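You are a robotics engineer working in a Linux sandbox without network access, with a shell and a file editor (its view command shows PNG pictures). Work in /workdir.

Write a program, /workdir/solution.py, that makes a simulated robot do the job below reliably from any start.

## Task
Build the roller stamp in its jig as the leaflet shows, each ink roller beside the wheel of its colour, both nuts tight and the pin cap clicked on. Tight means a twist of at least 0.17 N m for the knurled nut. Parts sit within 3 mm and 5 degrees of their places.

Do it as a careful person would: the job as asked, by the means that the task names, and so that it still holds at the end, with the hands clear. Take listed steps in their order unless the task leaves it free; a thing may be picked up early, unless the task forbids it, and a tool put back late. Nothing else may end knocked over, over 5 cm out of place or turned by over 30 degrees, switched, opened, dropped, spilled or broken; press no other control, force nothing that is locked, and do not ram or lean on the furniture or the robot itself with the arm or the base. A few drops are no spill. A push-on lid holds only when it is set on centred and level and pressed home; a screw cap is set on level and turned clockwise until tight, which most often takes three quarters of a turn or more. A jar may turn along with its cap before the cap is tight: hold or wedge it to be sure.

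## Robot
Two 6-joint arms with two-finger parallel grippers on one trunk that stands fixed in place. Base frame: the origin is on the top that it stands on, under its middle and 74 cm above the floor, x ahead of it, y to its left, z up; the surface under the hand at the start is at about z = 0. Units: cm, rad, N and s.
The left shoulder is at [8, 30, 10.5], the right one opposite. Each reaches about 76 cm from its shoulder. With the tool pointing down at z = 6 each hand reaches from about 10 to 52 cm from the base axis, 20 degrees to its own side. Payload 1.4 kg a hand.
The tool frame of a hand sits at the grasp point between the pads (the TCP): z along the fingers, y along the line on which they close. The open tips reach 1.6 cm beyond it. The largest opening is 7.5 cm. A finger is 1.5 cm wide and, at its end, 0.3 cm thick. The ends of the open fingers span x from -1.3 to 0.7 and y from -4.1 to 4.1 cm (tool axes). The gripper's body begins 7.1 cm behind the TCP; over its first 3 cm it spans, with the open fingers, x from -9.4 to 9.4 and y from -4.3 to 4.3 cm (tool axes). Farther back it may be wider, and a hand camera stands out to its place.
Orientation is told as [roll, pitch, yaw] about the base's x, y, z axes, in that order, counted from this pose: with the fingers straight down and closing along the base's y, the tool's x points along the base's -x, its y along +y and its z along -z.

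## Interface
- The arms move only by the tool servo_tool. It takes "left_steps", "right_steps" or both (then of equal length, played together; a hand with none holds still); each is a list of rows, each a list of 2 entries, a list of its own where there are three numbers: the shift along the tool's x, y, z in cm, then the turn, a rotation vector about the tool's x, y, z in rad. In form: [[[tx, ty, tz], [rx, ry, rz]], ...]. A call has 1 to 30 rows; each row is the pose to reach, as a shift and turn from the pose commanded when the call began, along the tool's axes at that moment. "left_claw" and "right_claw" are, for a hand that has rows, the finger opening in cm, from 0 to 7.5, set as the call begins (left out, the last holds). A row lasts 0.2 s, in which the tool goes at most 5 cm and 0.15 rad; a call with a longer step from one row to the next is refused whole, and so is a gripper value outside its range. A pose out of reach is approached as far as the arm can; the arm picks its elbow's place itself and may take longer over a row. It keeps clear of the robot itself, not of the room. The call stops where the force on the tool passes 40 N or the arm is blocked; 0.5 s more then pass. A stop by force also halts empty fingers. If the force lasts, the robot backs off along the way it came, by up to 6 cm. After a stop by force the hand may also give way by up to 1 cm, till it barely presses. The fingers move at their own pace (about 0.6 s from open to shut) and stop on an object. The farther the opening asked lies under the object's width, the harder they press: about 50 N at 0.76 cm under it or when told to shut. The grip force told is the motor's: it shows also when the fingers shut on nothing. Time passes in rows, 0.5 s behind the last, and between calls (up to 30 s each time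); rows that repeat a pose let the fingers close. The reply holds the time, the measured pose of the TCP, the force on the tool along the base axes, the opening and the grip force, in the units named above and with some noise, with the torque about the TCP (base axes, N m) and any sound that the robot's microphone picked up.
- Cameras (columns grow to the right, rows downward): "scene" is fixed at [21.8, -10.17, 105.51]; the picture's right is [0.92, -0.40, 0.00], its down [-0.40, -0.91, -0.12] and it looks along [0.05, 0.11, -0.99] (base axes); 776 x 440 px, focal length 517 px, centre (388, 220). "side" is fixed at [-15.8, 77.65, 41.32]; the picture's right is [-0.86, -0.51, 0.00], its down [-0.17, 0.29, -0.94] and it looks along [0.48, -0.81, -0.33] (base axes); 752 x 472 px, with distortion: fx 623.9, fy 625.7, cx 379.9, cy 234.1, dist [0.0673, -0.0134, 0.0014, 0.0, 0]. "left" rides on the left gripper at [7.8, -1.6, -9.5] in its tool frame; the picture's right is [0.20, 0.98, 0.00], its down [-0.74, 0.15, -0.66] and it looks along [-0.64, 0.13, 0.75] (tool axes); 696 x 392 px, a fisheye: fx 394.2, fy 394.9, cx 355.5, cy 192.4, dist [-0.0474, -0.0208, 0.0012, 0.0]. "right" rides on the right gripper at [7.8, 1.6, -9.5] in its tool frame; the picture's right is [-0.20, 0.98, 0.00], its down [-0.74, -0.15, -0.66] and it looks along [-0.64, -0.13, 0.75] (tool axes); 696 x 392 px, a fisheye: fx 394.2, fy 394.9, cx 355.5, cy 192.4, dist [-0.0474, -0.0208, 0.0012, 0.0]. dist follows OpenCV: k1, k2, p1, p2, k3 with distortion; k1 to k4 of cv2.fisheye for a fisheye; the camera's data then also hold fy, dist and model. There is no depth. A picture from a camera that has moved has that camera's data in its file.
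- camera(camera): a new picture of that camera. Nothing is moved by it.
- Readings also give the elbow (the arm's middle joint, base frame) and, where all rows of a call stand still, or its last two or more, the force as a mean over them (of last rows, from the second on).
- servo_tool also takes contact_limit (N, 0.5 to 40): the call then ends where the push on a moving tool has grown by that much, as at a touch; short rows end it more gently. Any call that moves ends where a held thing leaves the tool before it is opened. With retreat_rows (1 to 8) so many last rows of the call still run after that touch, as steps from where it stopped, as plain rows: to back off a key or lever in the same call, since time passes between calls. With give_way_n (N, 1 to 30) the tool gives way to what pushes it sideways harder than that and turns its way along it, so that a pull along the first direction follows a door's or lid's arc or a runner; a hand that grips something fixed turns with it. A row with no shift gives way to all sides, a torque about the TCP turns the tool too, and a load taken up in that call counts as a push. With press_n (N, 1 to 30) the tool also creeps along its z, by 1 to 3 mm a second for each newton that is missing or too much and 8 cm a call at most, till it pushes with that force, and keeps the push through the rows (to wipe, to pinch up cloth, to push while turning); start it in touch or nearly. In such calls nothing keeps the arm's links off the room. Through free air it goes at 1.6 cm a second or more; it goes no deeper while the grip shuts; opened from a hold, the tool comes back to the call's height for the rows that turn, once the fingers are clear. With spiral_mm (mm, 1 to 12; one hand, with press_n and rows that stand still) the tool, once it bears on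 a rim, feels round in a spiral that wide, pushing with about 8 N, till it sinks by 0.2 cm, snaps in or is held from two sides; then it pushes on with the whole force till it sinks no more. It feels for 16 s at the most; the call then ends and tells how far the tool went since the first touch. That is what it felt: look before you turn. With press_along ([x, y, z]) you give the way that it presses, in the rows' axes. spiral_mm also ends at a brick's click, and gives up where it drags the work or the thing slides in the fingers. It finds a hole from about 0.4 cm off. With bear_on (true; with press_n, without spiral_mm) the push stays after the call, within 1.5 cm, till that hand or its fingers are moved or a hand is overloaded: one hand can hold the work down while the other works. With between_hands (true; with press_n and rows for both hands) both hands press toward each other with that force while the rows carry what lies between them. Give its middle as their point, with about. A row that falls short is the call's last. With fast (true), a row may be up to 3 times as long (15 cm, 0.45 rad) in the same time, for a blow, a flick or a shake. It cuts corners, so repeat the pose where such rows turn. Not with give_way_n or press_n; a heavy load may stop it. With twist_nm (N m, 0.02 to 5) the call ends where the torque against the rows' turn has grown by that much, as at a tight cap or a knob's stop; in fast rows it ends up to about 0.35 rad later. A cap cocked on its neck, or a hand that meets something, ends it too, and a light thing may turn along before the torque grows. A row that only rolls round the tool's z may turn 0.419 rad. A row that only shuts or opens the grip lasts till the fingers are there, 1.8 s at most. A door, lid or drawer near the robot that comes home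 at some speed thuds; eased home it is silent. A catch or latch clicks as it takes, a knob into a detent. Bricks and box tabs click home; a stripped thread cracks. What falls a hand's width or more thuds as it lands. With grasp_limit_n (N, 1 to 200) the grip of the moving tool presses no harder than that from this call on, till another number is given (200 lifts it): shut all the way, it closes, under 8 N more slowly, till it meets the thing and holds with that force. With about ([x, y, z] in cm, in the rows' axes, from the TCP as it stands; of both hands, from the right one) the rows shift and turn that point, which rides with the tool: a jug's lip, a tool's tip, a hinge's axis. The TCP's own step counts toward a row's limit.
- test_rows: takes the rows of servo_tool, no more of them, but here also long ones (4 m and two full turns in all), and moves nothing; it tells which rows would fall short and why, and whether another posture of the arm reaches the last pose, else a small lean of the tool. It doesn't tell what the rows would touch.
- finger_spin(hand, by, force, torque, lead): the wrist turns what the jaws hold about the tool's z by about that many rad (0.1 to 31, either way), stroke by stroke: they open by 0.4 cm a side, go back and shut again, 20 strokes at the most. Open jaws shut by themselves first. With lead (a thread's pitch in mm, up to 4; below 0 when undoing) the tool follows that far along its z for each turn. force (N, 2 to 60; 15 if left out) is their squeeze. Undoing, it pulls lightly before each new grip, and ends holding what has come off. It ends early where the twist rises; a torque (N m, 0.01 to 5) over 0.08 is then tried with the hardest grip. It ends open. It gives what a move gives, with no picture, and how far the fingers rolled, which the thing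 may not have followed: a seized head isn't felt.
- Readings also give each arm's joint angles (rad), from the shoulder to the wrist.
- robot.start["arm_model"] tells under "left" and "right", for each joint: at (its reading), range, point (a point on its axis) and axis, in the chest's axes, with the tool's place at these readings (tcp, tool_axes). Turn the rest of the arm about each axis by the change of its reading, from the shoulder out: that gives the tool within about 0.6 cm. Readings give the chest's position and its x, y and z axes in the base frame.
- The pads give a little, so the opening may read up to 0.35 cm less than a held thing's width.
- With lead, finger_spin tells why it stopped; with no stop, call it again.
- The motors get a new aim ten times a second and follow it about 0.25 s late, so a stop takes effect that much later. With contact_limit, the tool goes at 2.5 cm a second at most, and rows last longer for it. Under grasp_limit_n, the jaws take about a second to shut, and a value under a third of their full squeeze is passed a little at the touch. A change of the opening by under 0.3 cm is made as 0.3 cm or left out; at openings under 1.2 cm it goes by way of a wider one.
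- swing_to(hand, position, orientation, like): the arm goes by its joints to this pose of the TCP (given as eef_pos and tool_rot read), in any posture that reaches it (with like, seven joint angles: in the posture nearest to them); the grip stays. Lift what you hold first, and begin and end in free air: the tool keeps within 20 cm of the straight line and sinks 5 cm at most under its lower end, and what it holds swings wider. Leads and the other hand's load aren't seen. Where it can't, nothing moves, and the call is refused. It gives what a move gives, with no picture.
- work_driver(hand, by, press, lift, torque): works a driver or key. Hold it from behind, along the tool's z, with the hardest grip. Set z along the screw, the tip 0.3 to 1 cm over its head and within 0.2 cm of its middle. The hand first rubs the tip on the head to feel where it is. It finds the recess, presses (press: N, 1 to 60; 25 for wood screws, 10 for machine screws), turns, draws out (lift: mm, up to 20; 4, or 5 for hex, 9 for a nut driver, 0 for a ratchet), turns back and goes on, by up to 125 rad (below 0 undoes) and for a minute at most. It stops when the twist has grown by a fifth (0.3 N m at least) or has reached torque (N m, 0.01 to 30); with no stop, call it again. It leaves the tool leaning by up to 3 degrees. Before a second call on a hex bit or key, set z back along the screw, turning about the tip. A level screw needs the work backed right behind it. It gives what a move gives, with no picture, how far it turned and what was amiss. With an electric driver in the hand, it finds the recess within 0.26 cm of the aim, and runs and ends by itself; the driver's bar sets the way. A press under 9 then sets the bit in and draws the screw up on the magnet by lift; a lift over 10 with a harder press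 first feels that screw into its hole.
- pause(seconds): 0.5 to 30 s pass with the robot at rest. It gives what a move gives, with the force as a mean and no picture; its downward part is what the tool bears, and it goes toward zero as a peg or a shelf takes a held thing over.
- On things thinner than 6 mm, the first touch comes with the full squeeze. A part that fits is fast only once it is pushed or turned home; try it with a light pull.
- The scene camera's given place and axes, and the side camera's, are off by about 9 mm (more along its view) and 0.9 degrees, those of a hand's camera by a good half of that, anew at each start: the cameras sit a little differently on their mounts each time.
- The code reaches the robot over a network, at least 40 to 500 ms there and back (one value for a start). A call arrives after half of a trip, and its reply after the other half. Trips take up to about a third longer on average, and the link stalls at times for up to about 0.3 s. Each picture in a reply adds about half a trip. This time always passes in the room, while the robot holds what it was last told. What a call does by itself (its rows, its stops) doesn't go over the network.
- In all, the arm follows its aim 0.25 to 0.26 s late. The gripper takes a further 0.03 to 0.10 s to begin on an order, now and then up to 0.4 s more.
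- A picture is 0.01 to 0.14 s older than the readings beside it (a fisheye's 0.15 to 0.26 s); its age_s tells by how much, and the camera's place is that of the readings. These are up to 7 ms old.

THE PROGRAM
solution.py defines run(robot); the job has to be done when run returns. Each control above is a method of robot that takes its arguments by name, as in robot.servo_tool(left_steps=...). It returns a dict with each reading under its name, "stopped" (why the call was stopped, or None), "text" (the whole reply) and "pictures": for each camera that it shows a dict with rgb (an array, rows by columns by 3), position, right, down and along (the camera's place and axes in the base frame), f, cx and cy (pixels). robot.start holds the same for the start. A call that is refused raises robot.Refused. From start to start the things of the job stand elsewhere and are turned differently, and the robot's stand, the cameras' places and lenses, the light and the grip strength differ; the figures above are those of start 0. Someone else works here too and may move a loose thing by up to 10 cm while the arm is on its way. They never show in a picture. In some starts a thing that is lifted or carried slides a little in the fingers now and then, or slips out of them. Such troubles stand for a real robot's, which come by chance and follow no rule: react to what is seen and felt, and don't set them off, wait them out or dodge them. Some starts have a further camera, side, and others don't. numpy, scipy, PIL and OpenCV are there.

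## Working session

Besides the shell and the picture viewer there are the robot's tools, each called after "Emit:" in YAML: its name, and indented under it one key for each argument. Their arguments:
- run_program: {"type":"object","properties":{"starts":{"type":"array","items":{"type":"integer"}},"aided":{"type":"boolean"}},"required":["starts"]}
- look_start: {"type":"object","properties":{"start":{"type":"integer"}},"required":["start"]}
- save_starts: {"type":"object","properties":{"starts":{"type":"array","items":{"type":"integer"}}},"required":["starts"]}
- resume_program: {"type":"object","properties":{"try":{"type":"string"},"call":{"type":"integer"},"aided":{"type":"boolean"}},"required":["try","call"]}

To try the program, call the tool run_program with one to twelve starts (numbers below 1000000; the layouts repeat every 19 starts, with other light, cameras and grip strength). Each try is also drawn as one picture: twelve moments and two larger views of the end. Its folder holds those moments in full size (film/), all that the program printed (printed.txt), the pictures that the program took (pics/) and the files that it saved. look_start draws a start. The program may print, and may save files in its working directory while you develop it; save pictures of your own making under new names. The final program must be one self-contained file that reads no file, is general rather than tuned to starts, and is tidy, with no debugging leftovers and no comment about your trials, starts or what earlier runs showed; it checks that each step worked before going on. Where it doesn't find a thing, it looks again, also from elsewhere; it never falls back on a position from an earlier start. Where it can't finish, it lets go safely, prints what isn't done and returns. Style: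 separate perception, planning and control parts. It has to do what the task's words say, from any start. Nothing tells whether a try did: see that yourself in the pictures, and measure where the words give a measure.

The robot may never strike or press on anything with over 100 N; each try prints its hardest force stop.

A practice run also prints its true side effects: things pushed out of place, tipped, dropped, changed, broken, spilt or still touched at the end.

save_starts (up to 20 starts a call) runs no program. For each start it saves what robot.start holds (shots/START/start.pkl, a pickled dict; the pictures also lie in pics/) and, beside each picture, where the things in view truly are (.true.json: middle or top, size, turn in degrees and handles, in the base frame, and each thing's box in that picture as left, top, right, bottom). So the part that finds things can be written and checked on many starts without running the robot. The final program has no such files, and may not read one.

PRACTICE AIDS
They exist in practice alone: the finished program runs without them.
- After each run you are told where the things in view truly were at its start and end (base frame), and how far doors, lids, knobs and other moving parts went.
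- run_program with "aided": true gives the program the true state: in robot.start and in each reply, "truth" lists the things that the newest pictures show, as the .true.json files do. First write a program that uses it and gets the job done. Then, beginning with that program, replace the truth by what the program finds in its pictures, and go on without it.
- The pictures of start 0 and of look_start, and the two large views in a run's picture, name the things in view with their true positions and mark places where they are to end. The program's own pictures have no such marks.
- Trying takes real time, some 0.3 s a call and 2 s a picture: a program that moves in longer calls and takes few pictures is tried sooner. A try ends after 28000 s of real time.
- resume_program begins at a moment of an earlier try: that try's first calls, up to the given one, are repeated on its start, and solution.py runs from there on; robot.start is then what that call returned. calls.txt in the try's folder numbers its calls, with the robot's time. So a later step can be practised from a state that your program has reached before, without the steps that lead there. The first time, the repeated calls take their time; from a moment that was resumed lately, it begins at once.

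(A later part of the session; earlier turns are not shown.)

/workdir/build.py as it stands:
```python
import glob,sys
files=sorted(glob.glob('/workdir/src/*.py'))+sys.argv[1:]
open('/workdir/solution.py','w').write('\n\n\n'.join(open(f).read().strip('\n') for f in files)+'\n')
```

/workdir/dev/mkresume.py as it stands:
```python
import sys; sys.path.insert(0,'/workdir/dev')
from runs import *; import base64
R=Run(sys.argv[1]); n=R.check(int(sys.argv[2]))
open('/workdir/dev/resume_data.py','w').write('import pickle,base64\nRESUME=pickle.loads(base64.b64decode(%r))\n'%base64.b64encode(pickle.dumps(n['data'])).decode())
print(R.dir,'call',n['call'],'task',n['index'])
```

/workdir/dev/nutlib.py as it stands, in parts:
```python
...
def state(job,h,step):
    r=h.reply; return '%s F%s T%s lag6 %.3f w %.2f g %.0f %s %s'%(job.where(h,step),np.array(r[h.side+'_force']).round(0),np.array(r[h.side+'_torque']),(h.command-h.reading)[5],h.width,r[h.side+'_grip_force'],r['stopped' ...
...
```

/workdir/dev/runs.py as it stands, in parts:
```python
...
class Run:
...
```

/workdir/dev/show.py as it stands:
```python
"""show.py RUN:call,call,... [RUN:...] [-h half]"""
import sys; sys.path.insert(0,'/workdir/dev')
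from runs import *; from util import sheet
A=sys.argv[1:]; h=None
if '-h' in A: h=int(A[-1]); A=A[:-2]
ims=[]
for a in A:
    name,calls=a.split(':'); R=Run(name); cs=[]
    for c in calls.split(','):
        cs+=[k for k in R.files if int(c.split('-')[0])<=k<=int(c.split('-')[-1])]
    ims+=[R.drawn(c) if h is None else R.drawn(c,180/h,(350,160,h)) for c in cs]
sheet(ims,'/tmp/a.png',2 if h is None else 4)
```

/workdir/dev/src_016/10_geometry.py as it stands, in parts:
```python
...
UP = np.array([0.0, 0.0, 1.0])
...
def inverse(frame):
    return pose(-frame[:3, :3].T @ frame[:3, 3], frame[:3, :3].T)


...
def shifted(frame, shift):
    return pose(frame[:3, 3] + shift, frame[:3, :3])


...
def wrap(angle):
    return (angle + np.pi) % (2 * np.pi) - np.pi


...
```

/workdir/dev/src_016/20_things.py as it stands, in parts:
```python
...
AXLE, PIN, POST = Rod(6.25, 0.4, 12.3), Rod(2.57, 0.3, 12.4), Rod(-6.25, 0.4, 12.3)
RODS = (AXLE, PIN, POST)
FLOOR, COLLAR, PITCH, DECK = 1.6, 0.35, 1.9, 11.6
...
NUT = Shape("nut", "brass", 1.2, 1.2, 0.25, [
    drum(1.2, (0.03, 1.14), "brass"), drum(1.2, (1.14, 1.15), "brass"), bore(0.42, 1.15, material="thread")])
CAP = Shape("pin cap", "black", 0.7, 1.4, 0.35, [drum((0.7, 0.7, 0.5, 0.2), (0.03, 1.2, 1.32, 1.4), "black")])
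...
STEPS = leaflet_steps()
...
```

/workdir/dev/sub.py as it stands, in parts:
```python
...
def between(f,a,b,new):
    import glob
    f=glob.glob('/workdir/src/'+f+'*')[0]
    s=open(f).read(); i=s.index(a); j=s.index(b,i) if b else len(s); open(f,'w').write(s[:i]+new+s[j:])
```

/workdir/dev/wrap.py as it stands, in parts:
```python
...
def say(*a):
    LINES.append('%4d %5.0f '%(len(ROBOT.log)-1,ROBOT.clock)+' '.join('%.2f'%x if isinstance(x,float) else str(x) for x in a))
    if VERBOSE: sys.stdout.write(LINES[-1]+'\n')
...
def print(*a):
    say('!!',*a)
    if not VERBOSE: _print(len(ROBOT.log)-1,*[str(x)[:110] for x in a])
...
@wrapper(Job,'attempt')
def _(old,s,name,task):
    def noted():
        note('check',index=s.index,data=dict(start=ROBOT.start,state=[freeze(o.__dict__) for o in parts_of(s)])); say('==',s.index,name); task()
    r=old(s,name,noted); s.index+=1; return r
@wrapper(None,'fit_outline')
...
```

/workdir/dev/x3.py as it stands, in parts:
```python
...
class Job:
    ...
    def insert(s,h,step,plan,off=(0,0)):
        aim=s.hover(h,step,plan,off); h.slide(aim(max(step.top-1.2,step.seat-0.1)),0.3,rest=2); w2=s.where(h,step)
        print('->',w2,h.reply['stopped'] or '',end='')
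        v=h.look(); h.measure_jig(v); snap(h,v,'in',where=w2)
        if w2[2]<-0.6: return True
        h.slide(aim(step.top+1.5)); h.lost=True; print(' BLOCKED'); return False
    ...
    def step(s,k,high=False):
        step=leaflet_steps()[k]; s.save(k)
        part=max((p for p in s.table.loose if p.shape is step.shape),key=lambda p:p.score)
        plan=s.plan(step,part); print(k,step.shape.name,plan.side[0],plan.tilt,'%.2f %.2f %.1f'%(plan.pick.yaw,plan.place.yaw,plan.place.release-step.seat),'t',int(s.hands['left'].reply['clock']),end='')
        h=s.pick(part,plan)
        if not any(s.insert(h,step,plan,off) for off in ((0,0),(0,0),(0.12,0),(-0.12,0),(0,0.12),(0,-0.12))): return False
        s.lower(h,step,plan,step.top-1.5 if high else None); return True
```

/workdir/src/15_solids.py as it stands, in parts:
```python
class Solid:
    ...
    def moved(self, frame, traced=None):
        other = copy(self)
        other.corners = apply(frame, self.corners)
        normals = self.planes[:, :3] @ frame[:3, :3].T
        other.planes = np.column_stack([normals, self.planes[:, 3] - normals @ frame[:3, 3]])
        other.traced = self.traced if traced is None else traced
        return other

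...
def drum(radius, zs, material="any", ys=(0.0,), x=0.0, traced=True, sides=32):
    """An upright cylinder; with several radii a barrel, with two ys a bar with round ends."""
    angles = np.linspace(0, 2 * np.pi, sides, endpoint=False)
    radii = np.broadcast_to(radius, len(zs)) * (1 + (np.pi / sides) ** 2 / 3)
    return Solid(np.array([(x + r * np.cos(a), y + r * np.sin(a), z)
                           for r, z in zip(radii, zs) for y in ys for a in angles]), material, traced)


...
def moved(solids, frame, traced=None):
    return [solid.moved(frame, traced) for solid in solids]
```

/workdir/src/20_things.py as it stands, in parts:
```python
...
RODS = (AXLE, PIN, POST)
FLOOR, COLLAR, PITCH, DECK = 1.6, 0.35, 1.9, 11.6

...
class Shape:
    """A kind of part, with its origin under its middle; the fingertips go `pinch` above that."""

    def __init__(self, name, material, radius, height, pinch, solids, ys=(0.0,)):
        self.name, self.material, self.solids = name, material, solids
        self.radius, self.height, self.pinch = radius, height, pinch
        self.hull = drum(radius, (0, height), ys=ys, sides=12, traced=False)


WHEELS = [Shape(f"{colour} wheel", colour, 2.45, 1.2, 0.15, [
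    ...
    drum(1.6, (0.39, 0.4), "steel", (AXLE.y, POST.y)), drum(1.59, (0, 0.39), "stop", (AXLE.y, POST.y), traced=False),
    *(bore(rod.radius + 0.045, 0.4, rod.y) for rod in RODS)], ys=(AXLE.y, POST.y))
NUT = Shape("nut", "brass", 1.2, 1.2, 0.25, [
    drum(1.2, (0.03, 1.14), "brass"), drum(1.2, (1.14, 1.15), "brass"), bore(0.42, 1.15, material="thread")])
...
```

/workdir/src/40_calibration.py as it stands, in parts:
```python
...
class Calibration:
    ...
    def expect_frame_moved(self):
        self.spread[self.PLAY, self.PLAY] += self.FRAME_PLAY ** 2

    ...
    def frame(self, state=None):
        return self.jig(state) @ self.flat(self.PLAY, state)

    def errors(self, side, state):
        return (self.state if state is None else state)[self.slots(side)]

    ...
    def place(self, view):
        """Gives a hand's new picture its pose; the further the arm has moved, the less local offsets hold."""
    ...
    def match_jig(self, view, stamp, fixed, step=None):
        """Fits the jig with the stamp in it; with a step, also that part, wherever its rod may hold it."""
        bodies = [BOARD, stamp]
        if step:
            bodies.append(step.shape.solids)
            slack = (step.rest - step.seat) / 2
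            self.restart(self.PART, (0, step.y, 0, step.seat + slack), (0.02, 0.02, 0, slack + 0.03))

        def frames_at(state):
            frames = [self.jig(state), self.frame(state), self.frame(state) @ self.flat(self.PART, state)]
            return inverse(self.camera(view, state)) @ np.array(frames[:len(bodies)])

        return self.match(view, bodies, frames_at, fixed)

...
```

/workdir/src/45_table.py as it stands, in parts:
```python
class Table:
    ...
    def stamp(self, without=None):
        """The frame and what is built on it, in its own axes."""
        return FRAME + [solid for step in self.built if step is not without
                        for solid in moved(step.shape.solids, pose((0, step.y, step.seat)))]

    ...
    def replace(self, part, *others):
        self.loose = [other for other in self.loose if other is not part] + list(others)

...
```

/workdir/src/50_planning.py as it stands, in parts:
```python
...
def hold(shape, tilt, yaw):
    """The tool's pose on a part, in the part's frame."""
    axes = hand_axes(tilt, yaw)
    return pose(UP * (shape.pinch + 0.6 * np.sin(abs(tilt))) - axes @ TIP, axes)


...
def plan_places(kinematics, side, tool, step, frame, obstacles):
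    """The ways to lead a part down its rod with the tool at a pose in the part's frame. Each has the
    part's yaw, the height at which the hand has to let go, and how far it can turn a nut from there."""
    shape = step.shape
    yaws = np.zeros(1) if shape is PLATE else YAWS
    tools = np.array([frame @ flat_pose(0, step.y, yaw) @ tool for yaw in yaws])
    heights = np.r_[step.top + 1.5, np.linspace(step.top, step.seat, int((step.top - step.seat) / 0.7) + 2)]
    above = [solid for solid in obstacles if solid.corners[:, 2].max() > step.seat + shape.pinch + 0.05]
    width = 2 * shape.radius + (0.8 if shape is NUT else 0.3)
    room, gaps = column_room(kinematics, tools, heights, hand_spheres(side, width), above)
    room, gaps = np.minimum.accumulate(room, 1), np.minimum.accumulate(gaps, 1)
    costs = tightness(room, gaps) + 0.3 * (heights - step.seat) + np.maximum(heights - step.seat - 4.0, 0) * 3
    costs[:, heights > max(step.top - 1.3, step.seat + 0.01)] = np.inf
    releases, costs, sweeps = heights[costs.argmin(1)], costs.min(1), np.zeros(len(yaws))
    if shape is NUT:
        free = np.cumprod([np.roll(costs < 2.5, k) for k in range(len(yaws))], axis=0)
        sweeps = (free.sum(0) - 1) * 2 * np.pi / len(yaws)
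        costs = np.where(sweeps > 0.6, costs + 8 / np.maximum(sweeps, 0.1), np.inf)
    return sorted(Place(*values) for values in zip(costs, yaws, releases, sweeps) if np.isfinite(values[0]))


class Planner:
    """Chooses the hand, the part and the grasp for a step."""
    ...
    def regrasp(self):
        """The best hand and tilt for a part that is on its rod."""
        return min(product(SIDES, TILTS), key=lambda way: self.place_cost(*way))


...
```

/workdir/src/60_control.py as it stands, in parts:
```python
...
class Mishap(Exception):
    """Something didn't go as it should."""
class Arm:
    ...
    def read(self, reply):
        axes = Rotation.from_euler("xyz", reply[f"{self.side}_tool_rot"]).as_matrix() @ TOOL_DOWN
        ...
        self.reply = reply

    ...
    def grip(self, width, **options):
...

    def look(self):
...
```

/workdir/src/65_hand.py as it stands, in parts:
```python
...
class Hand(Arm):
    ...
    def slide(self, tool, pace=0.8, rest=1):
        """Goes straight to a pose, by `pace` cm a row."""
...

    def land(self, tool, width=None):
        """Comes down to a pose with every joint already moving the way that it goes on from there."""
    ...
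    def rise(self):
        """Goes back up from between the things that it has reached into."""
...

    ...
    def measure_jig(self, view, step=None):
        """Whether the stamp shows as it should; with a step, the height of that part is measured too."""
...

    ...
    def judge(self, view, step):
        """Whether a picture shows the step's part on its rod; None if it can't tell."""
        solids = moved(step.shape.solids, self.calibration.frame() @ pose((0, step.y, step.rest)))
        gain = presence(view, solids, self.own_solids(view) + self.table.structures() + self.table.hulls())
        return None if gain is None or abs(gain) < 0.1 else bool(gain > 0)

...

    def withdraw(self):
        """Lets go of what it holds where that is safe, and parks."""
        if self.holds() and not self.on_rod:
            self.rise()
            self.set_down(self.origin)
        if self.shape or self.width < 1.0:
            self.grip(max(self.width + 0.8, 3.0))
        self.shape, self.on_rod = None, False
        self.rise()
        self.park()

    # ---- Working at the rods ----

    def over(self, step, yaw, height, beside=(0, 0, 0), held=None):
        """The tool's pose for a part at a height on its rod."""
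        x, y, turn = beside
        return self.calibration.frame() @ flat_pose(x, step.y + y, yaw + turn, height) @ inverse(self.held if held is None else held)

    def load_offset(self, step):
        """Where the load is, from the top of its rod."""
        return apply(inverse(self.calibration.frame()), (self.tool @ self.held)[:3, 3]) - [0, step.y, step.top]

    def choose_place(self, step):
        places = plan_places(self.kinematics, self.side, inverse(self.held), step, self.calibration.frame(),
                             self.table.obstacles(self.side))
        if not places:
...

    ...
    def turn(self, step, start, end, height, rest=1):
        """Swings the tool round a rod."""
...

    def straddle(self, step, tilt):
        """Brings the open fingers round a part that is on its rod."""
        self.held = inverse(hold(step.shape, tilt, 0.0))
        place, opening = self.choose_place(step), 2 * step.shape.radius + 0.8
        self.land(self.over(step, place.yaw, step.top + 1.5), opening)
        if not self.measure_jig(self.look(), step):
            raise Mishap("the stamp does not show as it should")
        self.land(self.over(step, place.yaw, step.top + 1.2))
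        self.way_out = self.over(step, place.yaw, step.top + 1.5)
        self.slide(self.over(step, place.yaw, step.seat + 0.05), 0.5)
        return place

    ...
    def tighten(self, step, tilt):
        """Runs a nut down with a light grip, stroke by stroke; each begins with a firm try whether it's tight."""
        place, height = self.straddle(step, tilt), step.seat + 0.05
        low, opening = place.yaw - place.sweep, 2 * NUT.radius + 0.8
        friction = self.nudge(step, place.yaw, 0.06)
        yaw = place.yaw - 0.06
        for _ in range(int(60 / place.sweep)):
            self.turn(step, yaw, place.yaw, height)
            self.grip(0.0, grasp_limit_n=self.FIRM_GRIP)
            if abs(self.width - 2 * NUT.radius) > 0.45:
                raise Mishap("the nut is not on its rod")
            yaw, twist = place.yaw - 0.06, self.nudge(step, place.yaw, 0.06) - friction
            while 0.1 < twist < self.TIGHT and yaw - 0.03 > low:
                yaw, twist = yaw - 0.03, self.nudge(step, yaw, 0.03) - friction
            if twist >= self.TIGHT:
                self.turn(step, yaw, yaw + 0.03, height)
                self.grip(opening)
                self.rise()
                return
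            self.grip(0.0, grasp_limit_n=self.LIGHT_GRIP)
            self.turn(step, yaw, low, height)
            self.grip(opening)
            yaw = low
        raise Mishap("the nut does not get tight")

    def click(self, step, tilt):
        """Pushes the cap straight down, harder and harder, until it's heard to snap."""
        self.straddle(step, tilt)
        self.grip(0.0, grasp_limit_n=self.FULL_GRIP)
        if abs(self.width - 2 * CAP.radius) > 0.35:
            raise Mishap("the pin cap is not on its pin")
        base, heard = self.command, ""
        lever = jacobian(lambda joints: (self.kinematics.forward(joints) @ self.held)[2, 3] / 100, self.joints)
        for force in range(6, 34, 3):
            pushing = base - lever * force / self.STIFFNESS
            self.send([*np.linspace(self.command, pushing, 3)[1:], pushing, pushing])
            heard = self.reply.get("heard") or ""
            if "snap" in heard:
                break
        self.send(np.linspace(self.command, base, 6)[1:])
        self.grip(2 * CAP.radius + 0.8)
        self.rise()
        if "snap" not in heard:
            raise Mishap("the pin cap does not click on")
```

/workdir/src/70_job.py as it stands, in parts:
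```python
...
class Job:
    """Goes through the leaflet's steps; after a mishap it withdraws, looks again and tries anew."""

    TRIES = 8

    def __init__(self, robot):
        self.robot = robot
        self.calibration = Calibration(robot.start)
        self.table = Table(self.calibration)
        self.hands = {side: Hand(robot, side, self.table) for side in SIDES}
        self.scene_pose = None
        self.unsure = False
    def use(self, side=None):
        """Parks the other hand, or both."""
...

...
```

View /tmp/a.png

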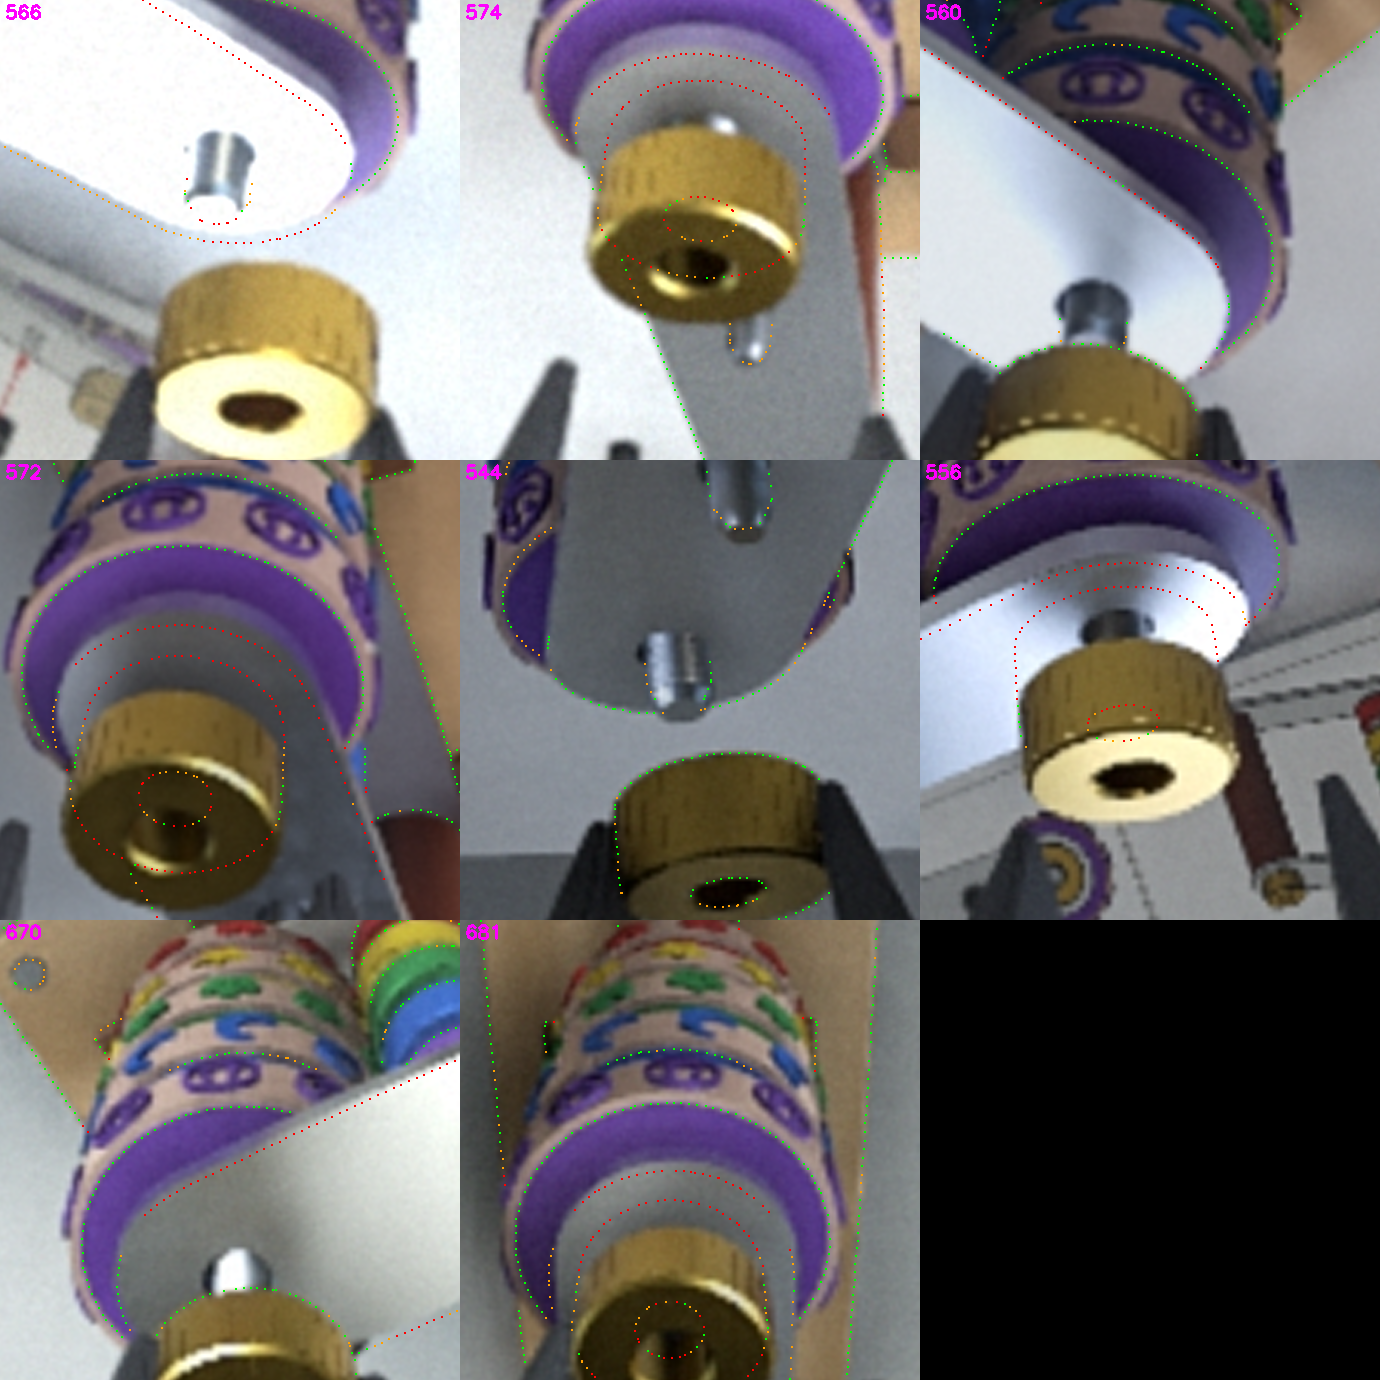

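```bash
cd /workdir && sed -n '1,3p;536,541p' runs/020_start3/calls.txt | cut -c1-100; python dev/mkresume.py 020_start3 135; cat > /tmp/e1.py <<'E'
def _run(robot):
    job=Job(robot); step=STEPS[18]; side,tilt=Planner(job.table,step).regrasp(); h=job.use(side)
    h.held=inverse(hold(NUT,tilt,0.0)); place=h.choose_place(step); say(side,tilt,place)
    h.land(h.over(step,place.yaw,step.top+1.5),4.4); h.measure_jig(h.look(),step)
    h.land(h.over(step,place.yaw,step.top+1.2)); H=step.seat+0.35
    h.slide(h.over(step,place.yaw,H),0.5); h.look()
    for k in range(3):
        h.grip(0.0,grasp_limit_n=10); say('w',h.width); h.look()
        h.turn(step,place.yaw,place.yaw-place.sweep,H); h.grip(3.6); h.look()
        h.turn(step,place.yaw-place.sweep,place.yaw,H)
    h.look(); h.slide(shifted(h.tool,UP*3)); h.look()
E
python build.py dev/resume_data.py dev/wrap.py /tmp/e1.py
```

```text
1 6.4 s servo_tool
2 7.2 s swing_to
3 13.6 s servo_tool
536 972.6 s servo_tool
537 972.7 s camera
538 974.2 s servo_tool
539 981.8 s servo_tool
540 982.8 s servo_tool
541 984.2 s servo_tool
/workdir/runs/020_start3 call 135 task 20
```

Emit:
resume_program:
  try: "runs/020_start3"
  call: 673

```text
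start 3: the program ran to its end; ended at 1297 s after 30 calls; force stops 0; side effects: none; picture: runs/021_start3/film.png
truly, at the start (base frame, cm): red picture wheel middle [23.1, 6.8, 0.6], turned -33.0 degrees; red ink roller middle [20.7, -20.5, 1.0], turned -92.0 degrees; yellow picture wheel middle [43.9, 19.2, 0.6], turned -94.0 degrees; spacer ring middle [22.3, -6.0, 0.4], turned 150.0 degrees; yellow ink roller middle [29.9, -24.9, 1.0], turned 25.0 degrees; green picture wheel middle [12.3, 15.4, 0.6], turned 171.0 degrees; spacer ring middle [22.5, 21.5, 0.4], turned -90.0 degrees; green ink roller middle [35.4, -13.9, 1.0], turned -109.0 degrees; blue picture wheel middle [40.0, 27.1, 0.6], turned 19.0 degrees; spacer ring middle [31.6, 34.8, 0.4], turned -103.0 degrees; blue ink roller middle [16.1, -3.9, 1.0], turned -53.0 degrees; purple picture wheel middle [31.6, 25.8, 0.6], turned -112.0 degrees; spacer ring middle [38.9, -26.0, 0.4], turned 164.0 degrees; purple ink roller middle [26.2, -1.7, 1.0], turned 81.0 degrees; wooden grip middle [26.8, -18.9, 4.8], turned 143.0 degrees; side plate middle [44.0, 7.0, 1.3], turned -90.0 degrees
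truly, at the end (base frame, cm): red picture wheel middle [34.1, 9.2, 2.5], turned -55.0 degrees; red ink roller middle [34.1, 5.6, 2.5], turned 7.0 degrees; yellow picture wheel middle [34.1, 9.2, 4.4], turned 154.0 degrees; yellow ink roller middle [34.1, 5.5, 4.4], turned 27.0 degrees; green picture wheel middle [34.1, 9.2, 6.3], turned 140.0 degrees; green ink roller middle [34.1, 5.5, 6.3], turned -107.0 degrees; blue picture wheel middle [34.1, 9.3, 8.2], turned -53.0 degrees; blue ink roller middle [34.0, 5.5, 8.2], turned -74.0 degrees; purple picture wheel middle [34.0, 9.3, 10.1], turned 177.0 degrees; purple ink roller middle [34.0, 5.5, 10.1], turned 79.0 degrees; wooden grip middle [34.1, -3.3, 6.4], turned 152.0 degrees; side plate middle [34.1, 3.0, 11.2], turned -90.0 degrees; knurled nut middle [34.1, 9.2, 12.2], turned 57.0 degrees; knurled nut middle [34.7, -3.4, 12.7], turned 62.0 degrees; pin cap middle [34.5, -29.7, 0.7], turned -116.0 degrees; roller frame middle [34.0, 3.0, 6.8], turned -90.0 degrees
```

```bash
cd /workdir && cat runs/021_start3/lines.txt | cut -c1-150; python dev/show.py 021_start3:1-30 -h 130
```

```text
   2  1263 left 0.20 Place(cost=np.float64(0.9698585365805945), yaw=np.float64(-0.34906585039886595), release=np.float64(11.6), sweep=np.float64(0.0))
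   5  1270     jig 0.49/862 x2 2 LOW
   5  1270     height 0.05
   8  1275     slide _run err [-0.21  0.15  0.67] z 14.56
  10  1278 w 0.00
  16  1285 w 0.53
  22  1291 w 0.00
  29  1296     slide _run err [ 0.19 -0.2   0.13] z 16.88
```

View /tmp/a.png

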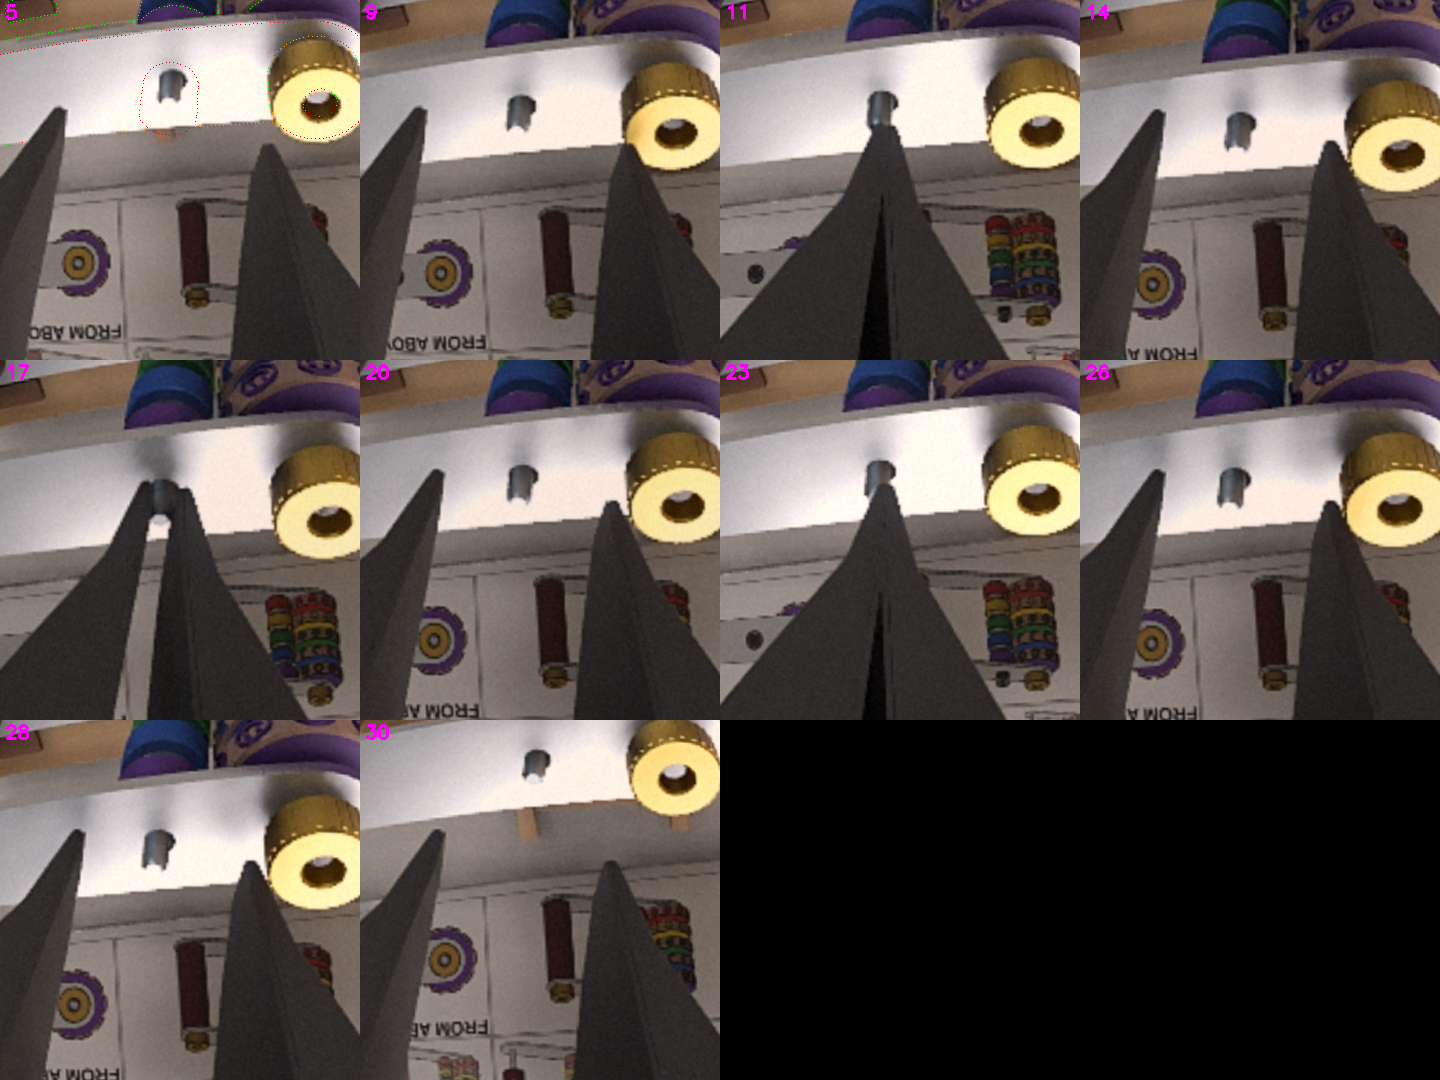

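```bash
cd /workdir && sed -i 's/STEPS\[18\]/STEPS[17]/' /tmp/e1.py && python build.py dev/resume_data.py dev/wrap.py /tmp/e1.py
```

```text
(no output)
```

Emit:
resume_program:
  try: "runs/020_start3"
  call: 673

```text
start 3: the program ran to its end; ended at 1312 s after 29 calls; force stops 0; side effects: none; picture: runs/022_start3/film.png
truly, at the start (base frame, cm): red picture wheel middle [23.1, 6.8, 0.6], turned -33.0 degrees; red ink roller middle [20.7, -20.5, 1.0], turned -92.0 degrees; yellow picture wheel middle [43.9, 19.2, 0.6], turned -94.0 degrees; spacer ring middle [22.3, -6.0, 0.4], turned 150.0 degrees; yellow ink roller middle [29.9, -24.9, 1.0], turned 25.0 degrees; green picture wheel middle [12.3, 15.4, 0.6], turned 171.0 degrees; spacer ring middle [22.5, 21.5, 0.4], turned -90.0 degrees; green ink roller middle [35.4, -13.9, 1.0], turned -109.0 degrees; blue picture wheel middle [40.0, 27.1, 0.6], turned 19.0 degrees; spacer ring middle [31.6, 34.8, 0.4], turned -103.0 degrees; blue ink roller middle [16.1, -3.9, 1.0], turned -53.0 degrees; purple picture wheel middle [31.6, 25.8, 0.6], turned -112.0 degrees; spacer ring middle [38.9, -26.0, 0.4], turned 164.0 degrees; purple ink roller middle [26.2, -1.7, 1.0], turned 81.0 degrees; wooden grip middle [26.8, -18.9, 4.8], turned 143.0 degrees; side plate middle [44.0, 7.0, 1.3], turned -90.0 degrees
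truly, at the end (base frame, cm): red picture wheel middle [34.1, 9.3, 2.5], turned -55.0 degrees; red ink roller middle [34.1, 5.7, 2.5], turned 7.0 degrees; yellow picture wheel middle [34.1, 9.3, 4.4], turned 154.0 degrees; yellow ink roller middle [34.1, 5.7, 4.4], turned 27.0 degrees; green picture wheel middle [34.1, 9.3, 6.3], turned 140.0 degrees; green ink roller middle [34.1, 5.7, 6.3], turned -107.0 degrees; blue picture wheel middle [34.1, 9.4, 8.2], turned -53.0 degrees; blue ink roller middle [34.0, 5.6, 8.2], turned -74.0 degrees; purple picture wheel middle [34.1, 9.4, 10.1], turned 177.0 degrees; wooden grip middle [34.1, -3.2, 6.4], turned 152.0 degrees; side plate middle [34.1, 3.1, 11.2], turned -90.0 degrees; knurled nut middle [34.1, 9.3, 12.2], turned 57.0 degrees; knurled nut middle [34.1, -3.2, 12.8], turned 19.0 degrees; pin cap middle [34.5, -29.7, 0.7], turned -116.0 degrees; roller frame middle [34.1, 3.1, 6.8], turned -90.0 degrees; roller stamp leaflet middle [59.4, 3.7, 13.3], turned -86.0 degrees
```

```bash
cd /workdir && cat runs/022_start3/lines.txt | cut -c1-150; python dev/show.py 022_start3:1-30 -h 130
```

```text
   0     0 right 0.32 Place(cost=np.float64(5.502124020941622), yaw=np.float64(1.919862177193762), release=np.float64(11.6), sweep=np.float64(2.268928
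   4  1267     jig 0.47/553 x2 3 LOW
   4  1267     height 0.45
   7  1272     slide _run err [0.02 0.   0.1 ] z 14.03
   9  1274 w 2.57
  15  1286 w 2.42
  21  1299 w 2.33
  28  1312     slide _run err [0.22 0.23 0.01] z 16.89
```

View /tmp/a.png

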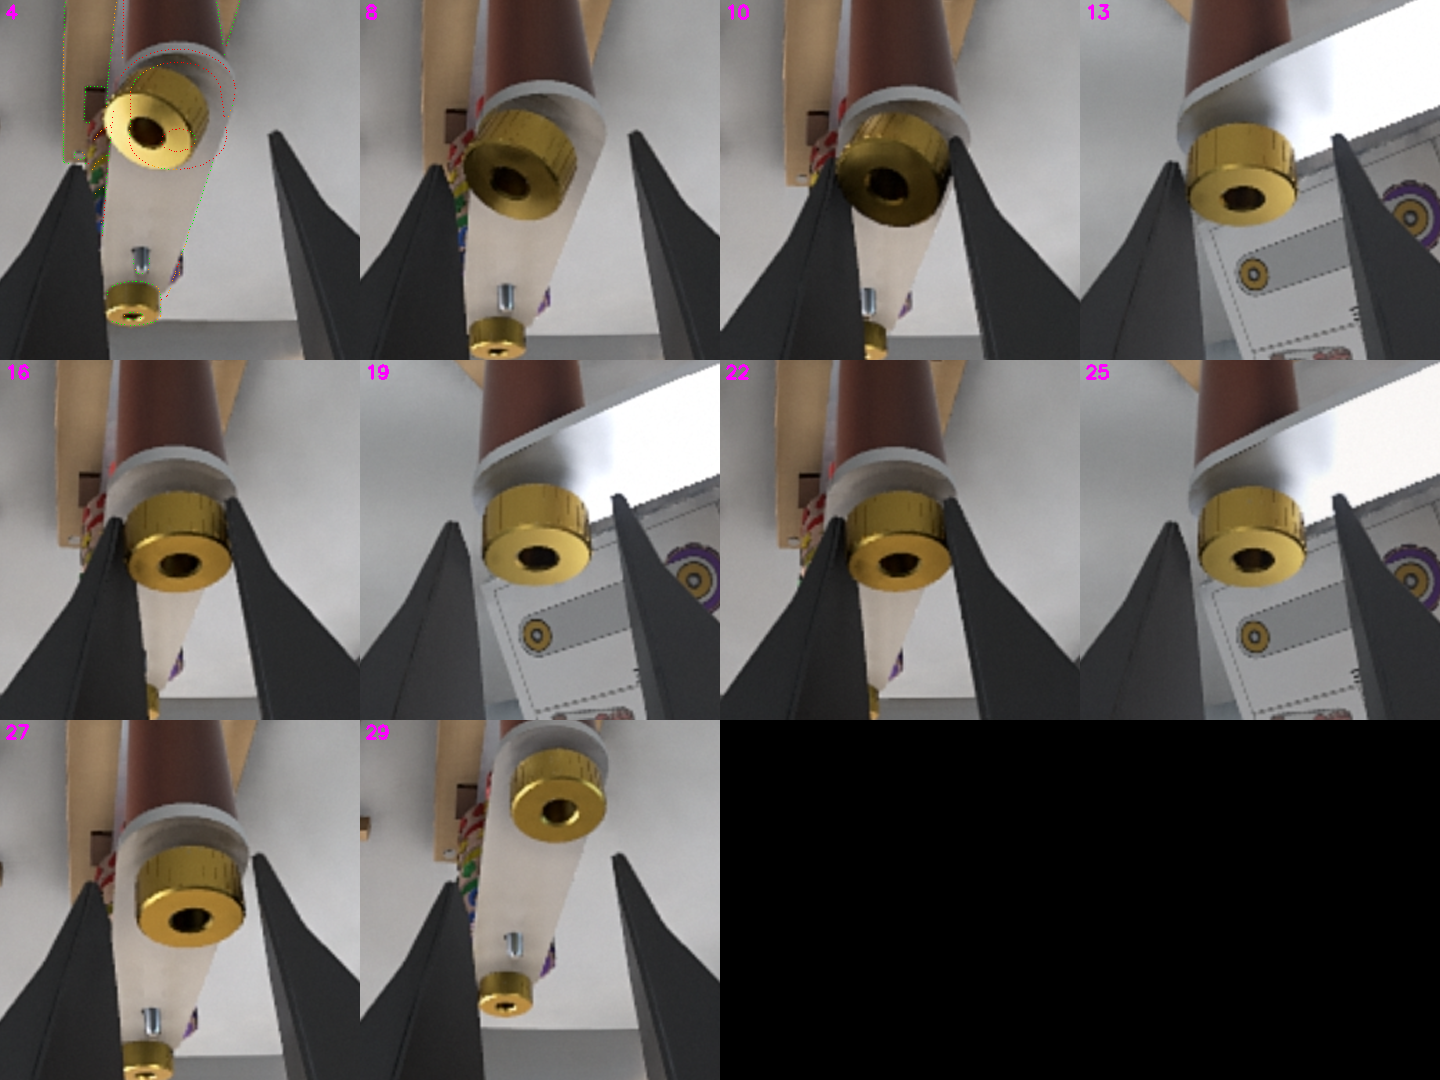

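```bash
cd /workdir && python - <<'E'
import sys; sys.path.insert(0,'dev')
from runs import *
R=Run('020_start3')
for k in range(80,107):
    n,a,r=R.log[k]
    if n=='servo_tool': print(k,len(a['left_steps']),a.get('left_claw'),a.get('grasp_limit_n'),'cmd %.3f'%a['left_steps'][-1][1][2],'yaw',r['left_tool_rot'][2],'q6',r['left_joint angles'][6],'T',r['left_torque'],'F',r['left_force'],r['left_width'],r['left_grip_force'])
E
```

```text
80 1 3.2 None cmd 0.000 yaw -1.915 q6 -1.23 T [0.02, -0.07, 0.07] F [-4.3, 3.5, -3.0] 3.16 0.1
81 21 None None cmd -2.287 yaw 0.36 q6 0.99 T [-0.11, -0.01, -0.06] F [-4.8, 2.9, -4.0] 3.16 0.0
82 1 0.0 50 cmd 0.000 yaw 0.37 q6 0.998 T [0.07, -0.08, -0.05] F [-6.0, 3.0, -0.5] 2.29 52.7
83 4 None None cmd 0.107 yaw 0.295 q6 0.932 T [0.05, -0.02, 0.09] F [5.4, -2.9, 1.6] 2.26 52.9
84 1 0.0 10 cmd 0.000 yaw 0.293 q6 0.929 T [-0.01, 0.08, 0.05] F [6.1, -4.0, 2.9] 2.33 13.3
85 20 None None cmd 2.171 yaw -1.9 q6 -1.218 T [0.03, -0.16, 0.1] F [-4.6, 5.2, -0.6] 2.33 12.7
86 1 3.2 None cmd 0.000 yaw -1.908 q6 -1.223 T [0.04, -0.07, 0.03] F [-3.7, 3.4, -1.9] 3.22 0.1
87 21 None None cmd -2.287 yaw 0.358 q6 0.99 T [-0.12, -0.02, -0.07] F [-6.1, 3.0, -3.2] 3.22 0.1
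88 1 0.0 50 cmd 0.000 yaw 0.366 q6 0.997 T [-0.1, 0.02, -0.11] F [-3.4, 2.3, -0.6] 2.33 53.3
89 4 None None cmd 0.086 yaw 0.3 q6 0.929 T [0.22, 0.02, 0.11] F [3.8, -5.0, 1.2] 2.33 52.7
90 1 0.0 10 cmd 0.000 yaw 0.3 q6 0.929 T [0.17, 0.04, 0.08] F [3.8, -4.7, 0.6] 2.39 13.0
91 21 None None cmd 2.192 yaw -1.895 q6 -1.211 T [0.02, -0.09, 0.19] F [-4.9, 3.9, -0.5] 2.33 7.2
92 1 3.2 None cmd 0.000 yaw -1.912 q6 -1.229 T [0.0, -0.09, 0.05] F [-4.5, 4.1, -3.7] 3.25 0.1
93 21 None None cmd -2.287 yaw 0.36 q6 0.99 T [-0.07, 0.02, -0.04] F [-4.7, 3.9, -4.0] 3.25 0.1
94 1 0.0 50 cmd 0.000 yaw 0.365 q6 0.995 T [-0.07, 0.0, -0.1] F [-5.4, 2.6, -0.4] 2.33 53.0
95 4 None None cmd 0.107 yaw 0.309 q6 0.944 T [0.15, 0.09, 0.22] F [5.5, -3.0, 2.3] 2.33 52.5
96 3 None None cmd 0.029 yaw 0.283 q6 0.92 T [0.07, 0.08, 0.26] F [4.0, -2.9, 1.4] 2.33 53.1
97 3 None None cmd 0.029 yaw 0.253 q6 0.89 T [0.1, 0.02, 0.23] F [3.7, -1.7, -0.7] 2.33 52.6
98 3 None None cmd 0.029 yaw 0.229 q6 0.866 T [0.05, 0.03, 0.28] F [4.2, -2.1, -0.6] 2.33 53.0
99 3 None None cmd 0.029 yaw 0.199 q6 0.836 T [0.05, 0.01, 0.31] F [3.1, -2.1, 0.2] 2.33 53.3
100 3 None None cmd 0.029 yaw 0.171 q6 0.81 T [0.0, 0.06, 0.32] F [4.7, -2.7, 1.4] 2.33 53.1
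101 3 None None cmd 0.029 yaw 0.142 q6 0.778 T [0.04, 0.09, 0.34] F [5.9, -3.6, 3.3] 2.33 53.0
102 3 None None cmd 0.029 yaw 0.115 q6 0.754 T [0.04, 0.06, 0.31] F [4.4, -2.9, 1.8] 2.33 52.7
103 3 None None cmd 0.029 yaw 0.078 q6 0.716 T [0.12, 0.04, 0.37] F [4.0, -3.1, -0.2] 2.33 52.4
104 3 None None cmd 0.029 yaw 0.057 q6 0.696 T [0.03, 0.04, 0.4] F [3.3, -1.4, -0.2] 2.33 53.1
105 3 None None cmd -0.029 yaw 0.058 q6 0.696 T [-0.04, 0.14, 0.22] F [4.7, -2.9, 1.3] 2.33 52.8
106 1 3.2 None cmd 0.000 yaw 0.049 q6 0.689 T [-0.05, 0.11, 0.06] F [4.0, -3.2, 2.1] 3.25 0.1
```

```bash
cd /workdir && python - <<'E'
import sys; sys.path.insert(0,'dev'); from sub import *
sub('20','''    """A kind of part, with its origin under its middle; the fingertips go `pinch` above that."""

    def __init__(self, name, material, radius, height, pinch, solids, ys=(0.0,)):
        self.name, self.material, self.solids = name, material, solids
''','''    """A kind of part, with its origin under its middle; the fingertips go `pinch` above that.

    Its looks are `solids`, or `mounted` where they differ on the stamp.
    """

    def __init__(self, name, material, radius, height, pinch, solids, ys=(0.0,), mounted=None):
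        self.name, self.material, self.solids, self.mounted = name, material, solids, mounted or solids
''')
sub('20','''for rod in RODS)], ys=(AXLE.y, POST.y))''','''for rod in RODS)],
    ys=(AXLE.y, POST.y), mounted=[drum(1.6, (0, 0.4), "steel", (AXLE.y, POST.y))])''')
sub('45','moved(step.shape.solids,','moved(step.shape.mounted,')
sub('40','bodies.append(step.shape.solids)','bodies.append(step.shape.mounted)')
sub('65','solids = moved(step.shape.solids, self.calibration.frame()','solids = moved(step.shape.mounted, self.calibration.frame()')
sub('50','(0.8 if shape is NUT else 0.3)','(1.6 if shape is NUT else 0.3)')
between('65','    def straddle','    def click','''    def straddle(self, step, tilt, margin):
        """Brings the open fingers round a part that is on its rod."""
        self.held = inverse(hold(step.shape, tilt, 0.0))
        place = self.choose_place(step)
        self.land(self.over(step, place.yaw, step.top + 1.5), 2 * (step.shape.radius + margin))
        if not self.measure_jig(self.look(), step):
            raise Mishap("the stamp does not show as it should")
        self.land(self.over(step, place.yaw, step.top + 1.2))
        self.way_out = self.over(step, place.yaw, step.top + 1.5)
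        self.slide(self.over(step, place.yaw, step.seat + 0.05), 0.5)
        return place

    def nudge(self, step, yaw, by):
        """Turns clockwise by a little and returns the torque against that (N m)."""
        self.turn(step, yaw, yaw - by, step.seat + 0.05, rest=2)
        return self.reply[f"{self.side}_torque"][2]

    def pinch(self, shape, force):
        self.grip(0.0, grasp_limit_n=force)
        if abs(self.width - 2 * shape.radius) > 0.45:
            raise Mishap(f"the {shape.name} is not on its rod")

    def wrench(self, step, place, friction):
        """Turns a nut with a firm grip for as long as it resists; returns the yaw reached and the twist."""
        self.pinch(NUT, self.FIRM_GRIP)
        yaw, twist = place.yaw - 0.06, self.nudge(step, place.yaw, 0.06) - friction
        while 0.1 < twist < self.TIGHT and yaw - 0.03 > place.yaw - place.sweep:
            yaw, twist = yaw - 0.03, self.nudge(step, yaw, 0.03) - friction
        return yaw, twist

    def tighten(self, step, tilt):
        """Runs a nut down stroke by stroke with a light grip, which also rights it if it sits cocked;
        near its seat, each stroke begins with a firm try."""
        place, height = self.straddle(step, tilt, 0.9), step.seat + 0.05
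        low, opening = place.yaw - place.sweep, 2 * NUT.radius + 1.2
        loose = max(self.calibration.part_height() - step.seat - 0.25, 0.0) * 2 * np.pi / THREAD_PITCH
        friction = self.nudge(step, place.yaw, 0.06)
        yaw = place.yaw - 0.06
        for turned in np.arange(0, 60, place.sweep):
            if turned:
                self.turn(step, yaw, yaw := place.yaw, height)
            if turned > loose:
                yaw, twist = self.wrench(step, place, friction)
                if twist >= self.TIGHT:
                    break
            self.pinch(NUT, self.LIGHT_GRIP)
            self.turn(step, yaw, yaw := low, height)
            self.grip(opening)
        else:
            raise Mishap("the nut does not get tight")
        self.turn(step, yaw, yaw + 0.03, height)
        self.grip(opening)
        self.rise()
        self.calibration.expect_frame_moved()
        if self.measure_jig(self.look(), step) and self.calibration.part_height() > step.seat + 0.3:
            raise Mishap("the nut has stuck above the side plate")

''')
sub('65','''        self.straddle(step, tilt)
        self.grip(0.0, grasp_limit_n=self.FULL_GRIP)
        if abs(self.width - 2 * CAP.radius) > 0.35:
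            raise Mishap("the pin cap is not on its pin")
''','''        self.straddle(step, tilt, 0.4)
        self.pinch(CAP, self.FULL_GRIP)
''')
sub('40','''    def errors(self''','''    def part_height(self):
        return self.state[self.PART[3]]

    def errors(self''')
sub('20','FLOOR, COLLAR, PITCH, DECK = 1.6, 0.35, 1.9, 11.6','FLOOR, COLLAR, PITCH, DECK, THREAD_PITCH = 1.6, 0.35, 1.9, 11.6, 0.125')
between('70','    def withdraw',None,'''    def withdraw(self):
        """Whether both hands got clear and empty."""
        return all([self.attempt(f"withdrawing the {hand.side} hand", hand.withdraw, lambda: True) for hand in self.hands.values()])

    def attempt(self, name, task, recover):
        """Whether a task gets done, with a recovery after each mishap."""
        for _ in range(self.TRIES):
            try:
                task()
                return True
            except Mishap as mishap:
                print(f"{name}: {mishap}")
                if not recover():
                    break
        return False


def run(robot):
    job = Job(robot)
    tasks = job.tasks()
    while tasks and job.attempt(*tasks[0], job.withdraw):
        del tasks[0]
    job.withdraw()
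    print("Not done: " + ", ".join(name for name, _ in tasks) if tasks else "The stamp is built.")
''')
sub('70','TRIES = 8','TRIES = 10')
s=open('dev/wrap.py').read()
s=s.replace("def _(old,s,name,task):\n","def _(old,s,name,task,recover):\n    if 'withdraw' in name: return old(s,name,task,recover)\n").replace("r=old(s,name,noted)","r=old(s,name,noted,recover)")
open('dev/wrap.py','w').write(s)
E
python dev/mkresume.py 020_start3 107; python build.py dev/resume_data.py dev/wrap.py
```

```text
/workdir/runs/020_start3 call 107 task 19
```

Emit:
resume_program:
  try: "runs/020_start3"
  call: 645

```text
start 3: the program ran to its end; ended at 1607 s after 160 calls; force stops 0; side effects: roller frame tipped; roller frame was pushed out of place; picture: runs/023_start3/film.png
truly, at the start (base frame, cm): red picture wheel middle [23.1, 6.8, 0.6], turned -33.0 degrees; red ink roller middle [20.7, -20.5, 1.0], turned -92.0 degrees; yellow picture wheel middle [43.9, 19.2, 0.6], turned -94.0 degrees; spacer ring middle [22.3, -6.0, 0.4], turned 150.0 degrees; yellow ink roller middle [29.9, -24.9, 1.0], turned 25.0 degrees; green picture wheel middle [12.3, 15.4, 0.6], turned 171.0 degrees; spacer ring middle [22.5, 21.5, 0.4], turned -90.0 degrees; green ink roller middle [35.4, -13.9, 1.0], turned -109.0 degrees; blue picture wheel middle [40.0, 27.1, 0.6], turned 19.0 degrees; spacer ring middle [31.6, 34.8, 0.4], turned -103.0 degrees; blue ink roller middle [16.1, -3.9, 1.0], turned -53.0 degrees; purple picture wheel middle [31.6, 25.8, 0.6], turned -112.0 degrees; spacer ring middle [38.9, -26.0, 0.4], turned 164.0 degrees; purple ink roller middle [26.2, -1.7, 1.0], turned 81.0 degrees; wooden grip middle [26.8, -18.9, 4.8], turned 143.0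 degrees; side plate middle [44.0, 7.0, 1.3], turned -90.0 degrees
truly, at the end (base frame, cm): red picture wheel middle [30.4, 10.5, 3.6], turned -102.0 degrees; red ink roller middle [30.1, 6.8, 3.3], turned 150.0 degrees; yellow picture wheel middle [28.4, 10.6, 3.2], turned -92.0 degrees; yellow ink roller middle [28.2, 6.9, 3.0], turned 106.0 degrees; green picture wheel middle [26.5, 10.7, 2.9], turned 77.0 degrees; spacer ring middle [27.5, 10.7, 3.0], turned -76.0 degrees; green ink roller middle [26.4, 7.1, 2.7], turned -91.0 degrees; blue picture wheel middle [24.6, 10.8, 2.6], turned -99.0 degrees; spacer ring middle [23.7, 10.9, 2.5], turned -77.0 degrees; blue ink roller middle [24.5, 7.2, 2.4], turned -95.0 degrees; purple picture wheel middle [22.8, 11.0, 2.4], turned 58.0 degrees; purple ink roller middle [22.6, 7.3, 2.2], turned 90.0 degrees; wooden grip middle [25.9, -1.7, 2.4], turned 75.0 degrees; side plate middle [21.5, 4.8, 1.9], turned -93.0 degrees; knurled nut middle [20.9, 11.1, 2.1], turned 93.0 degrees; knurled nut middle [20.2, -1.4, 1.5], turned 87.0 degrees
111 tightening the nut: stopped in row 21 (right hand): the held thing left the tool; the commanded pose is now th
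118 tightening the nut: the stamp does not show as it should
123 tightening the nut: the stamp does not show as it should
128 tightening the nut: the stamp does not show as it should
133 tightening the nut: the stamp does not show as it should
138 tightening the nut: the stamp does not show as it should
143 tightening the nut: the stamp does not show as it should
148 tightening the nut: the stamp does not show as it should
153 tightening the nut: the stamp does not show as it should
158 tightening the nut: the stamp does not show as it should
160 Not done: tightening the nut, mounting the pin cap, clicking on the pin cap
```

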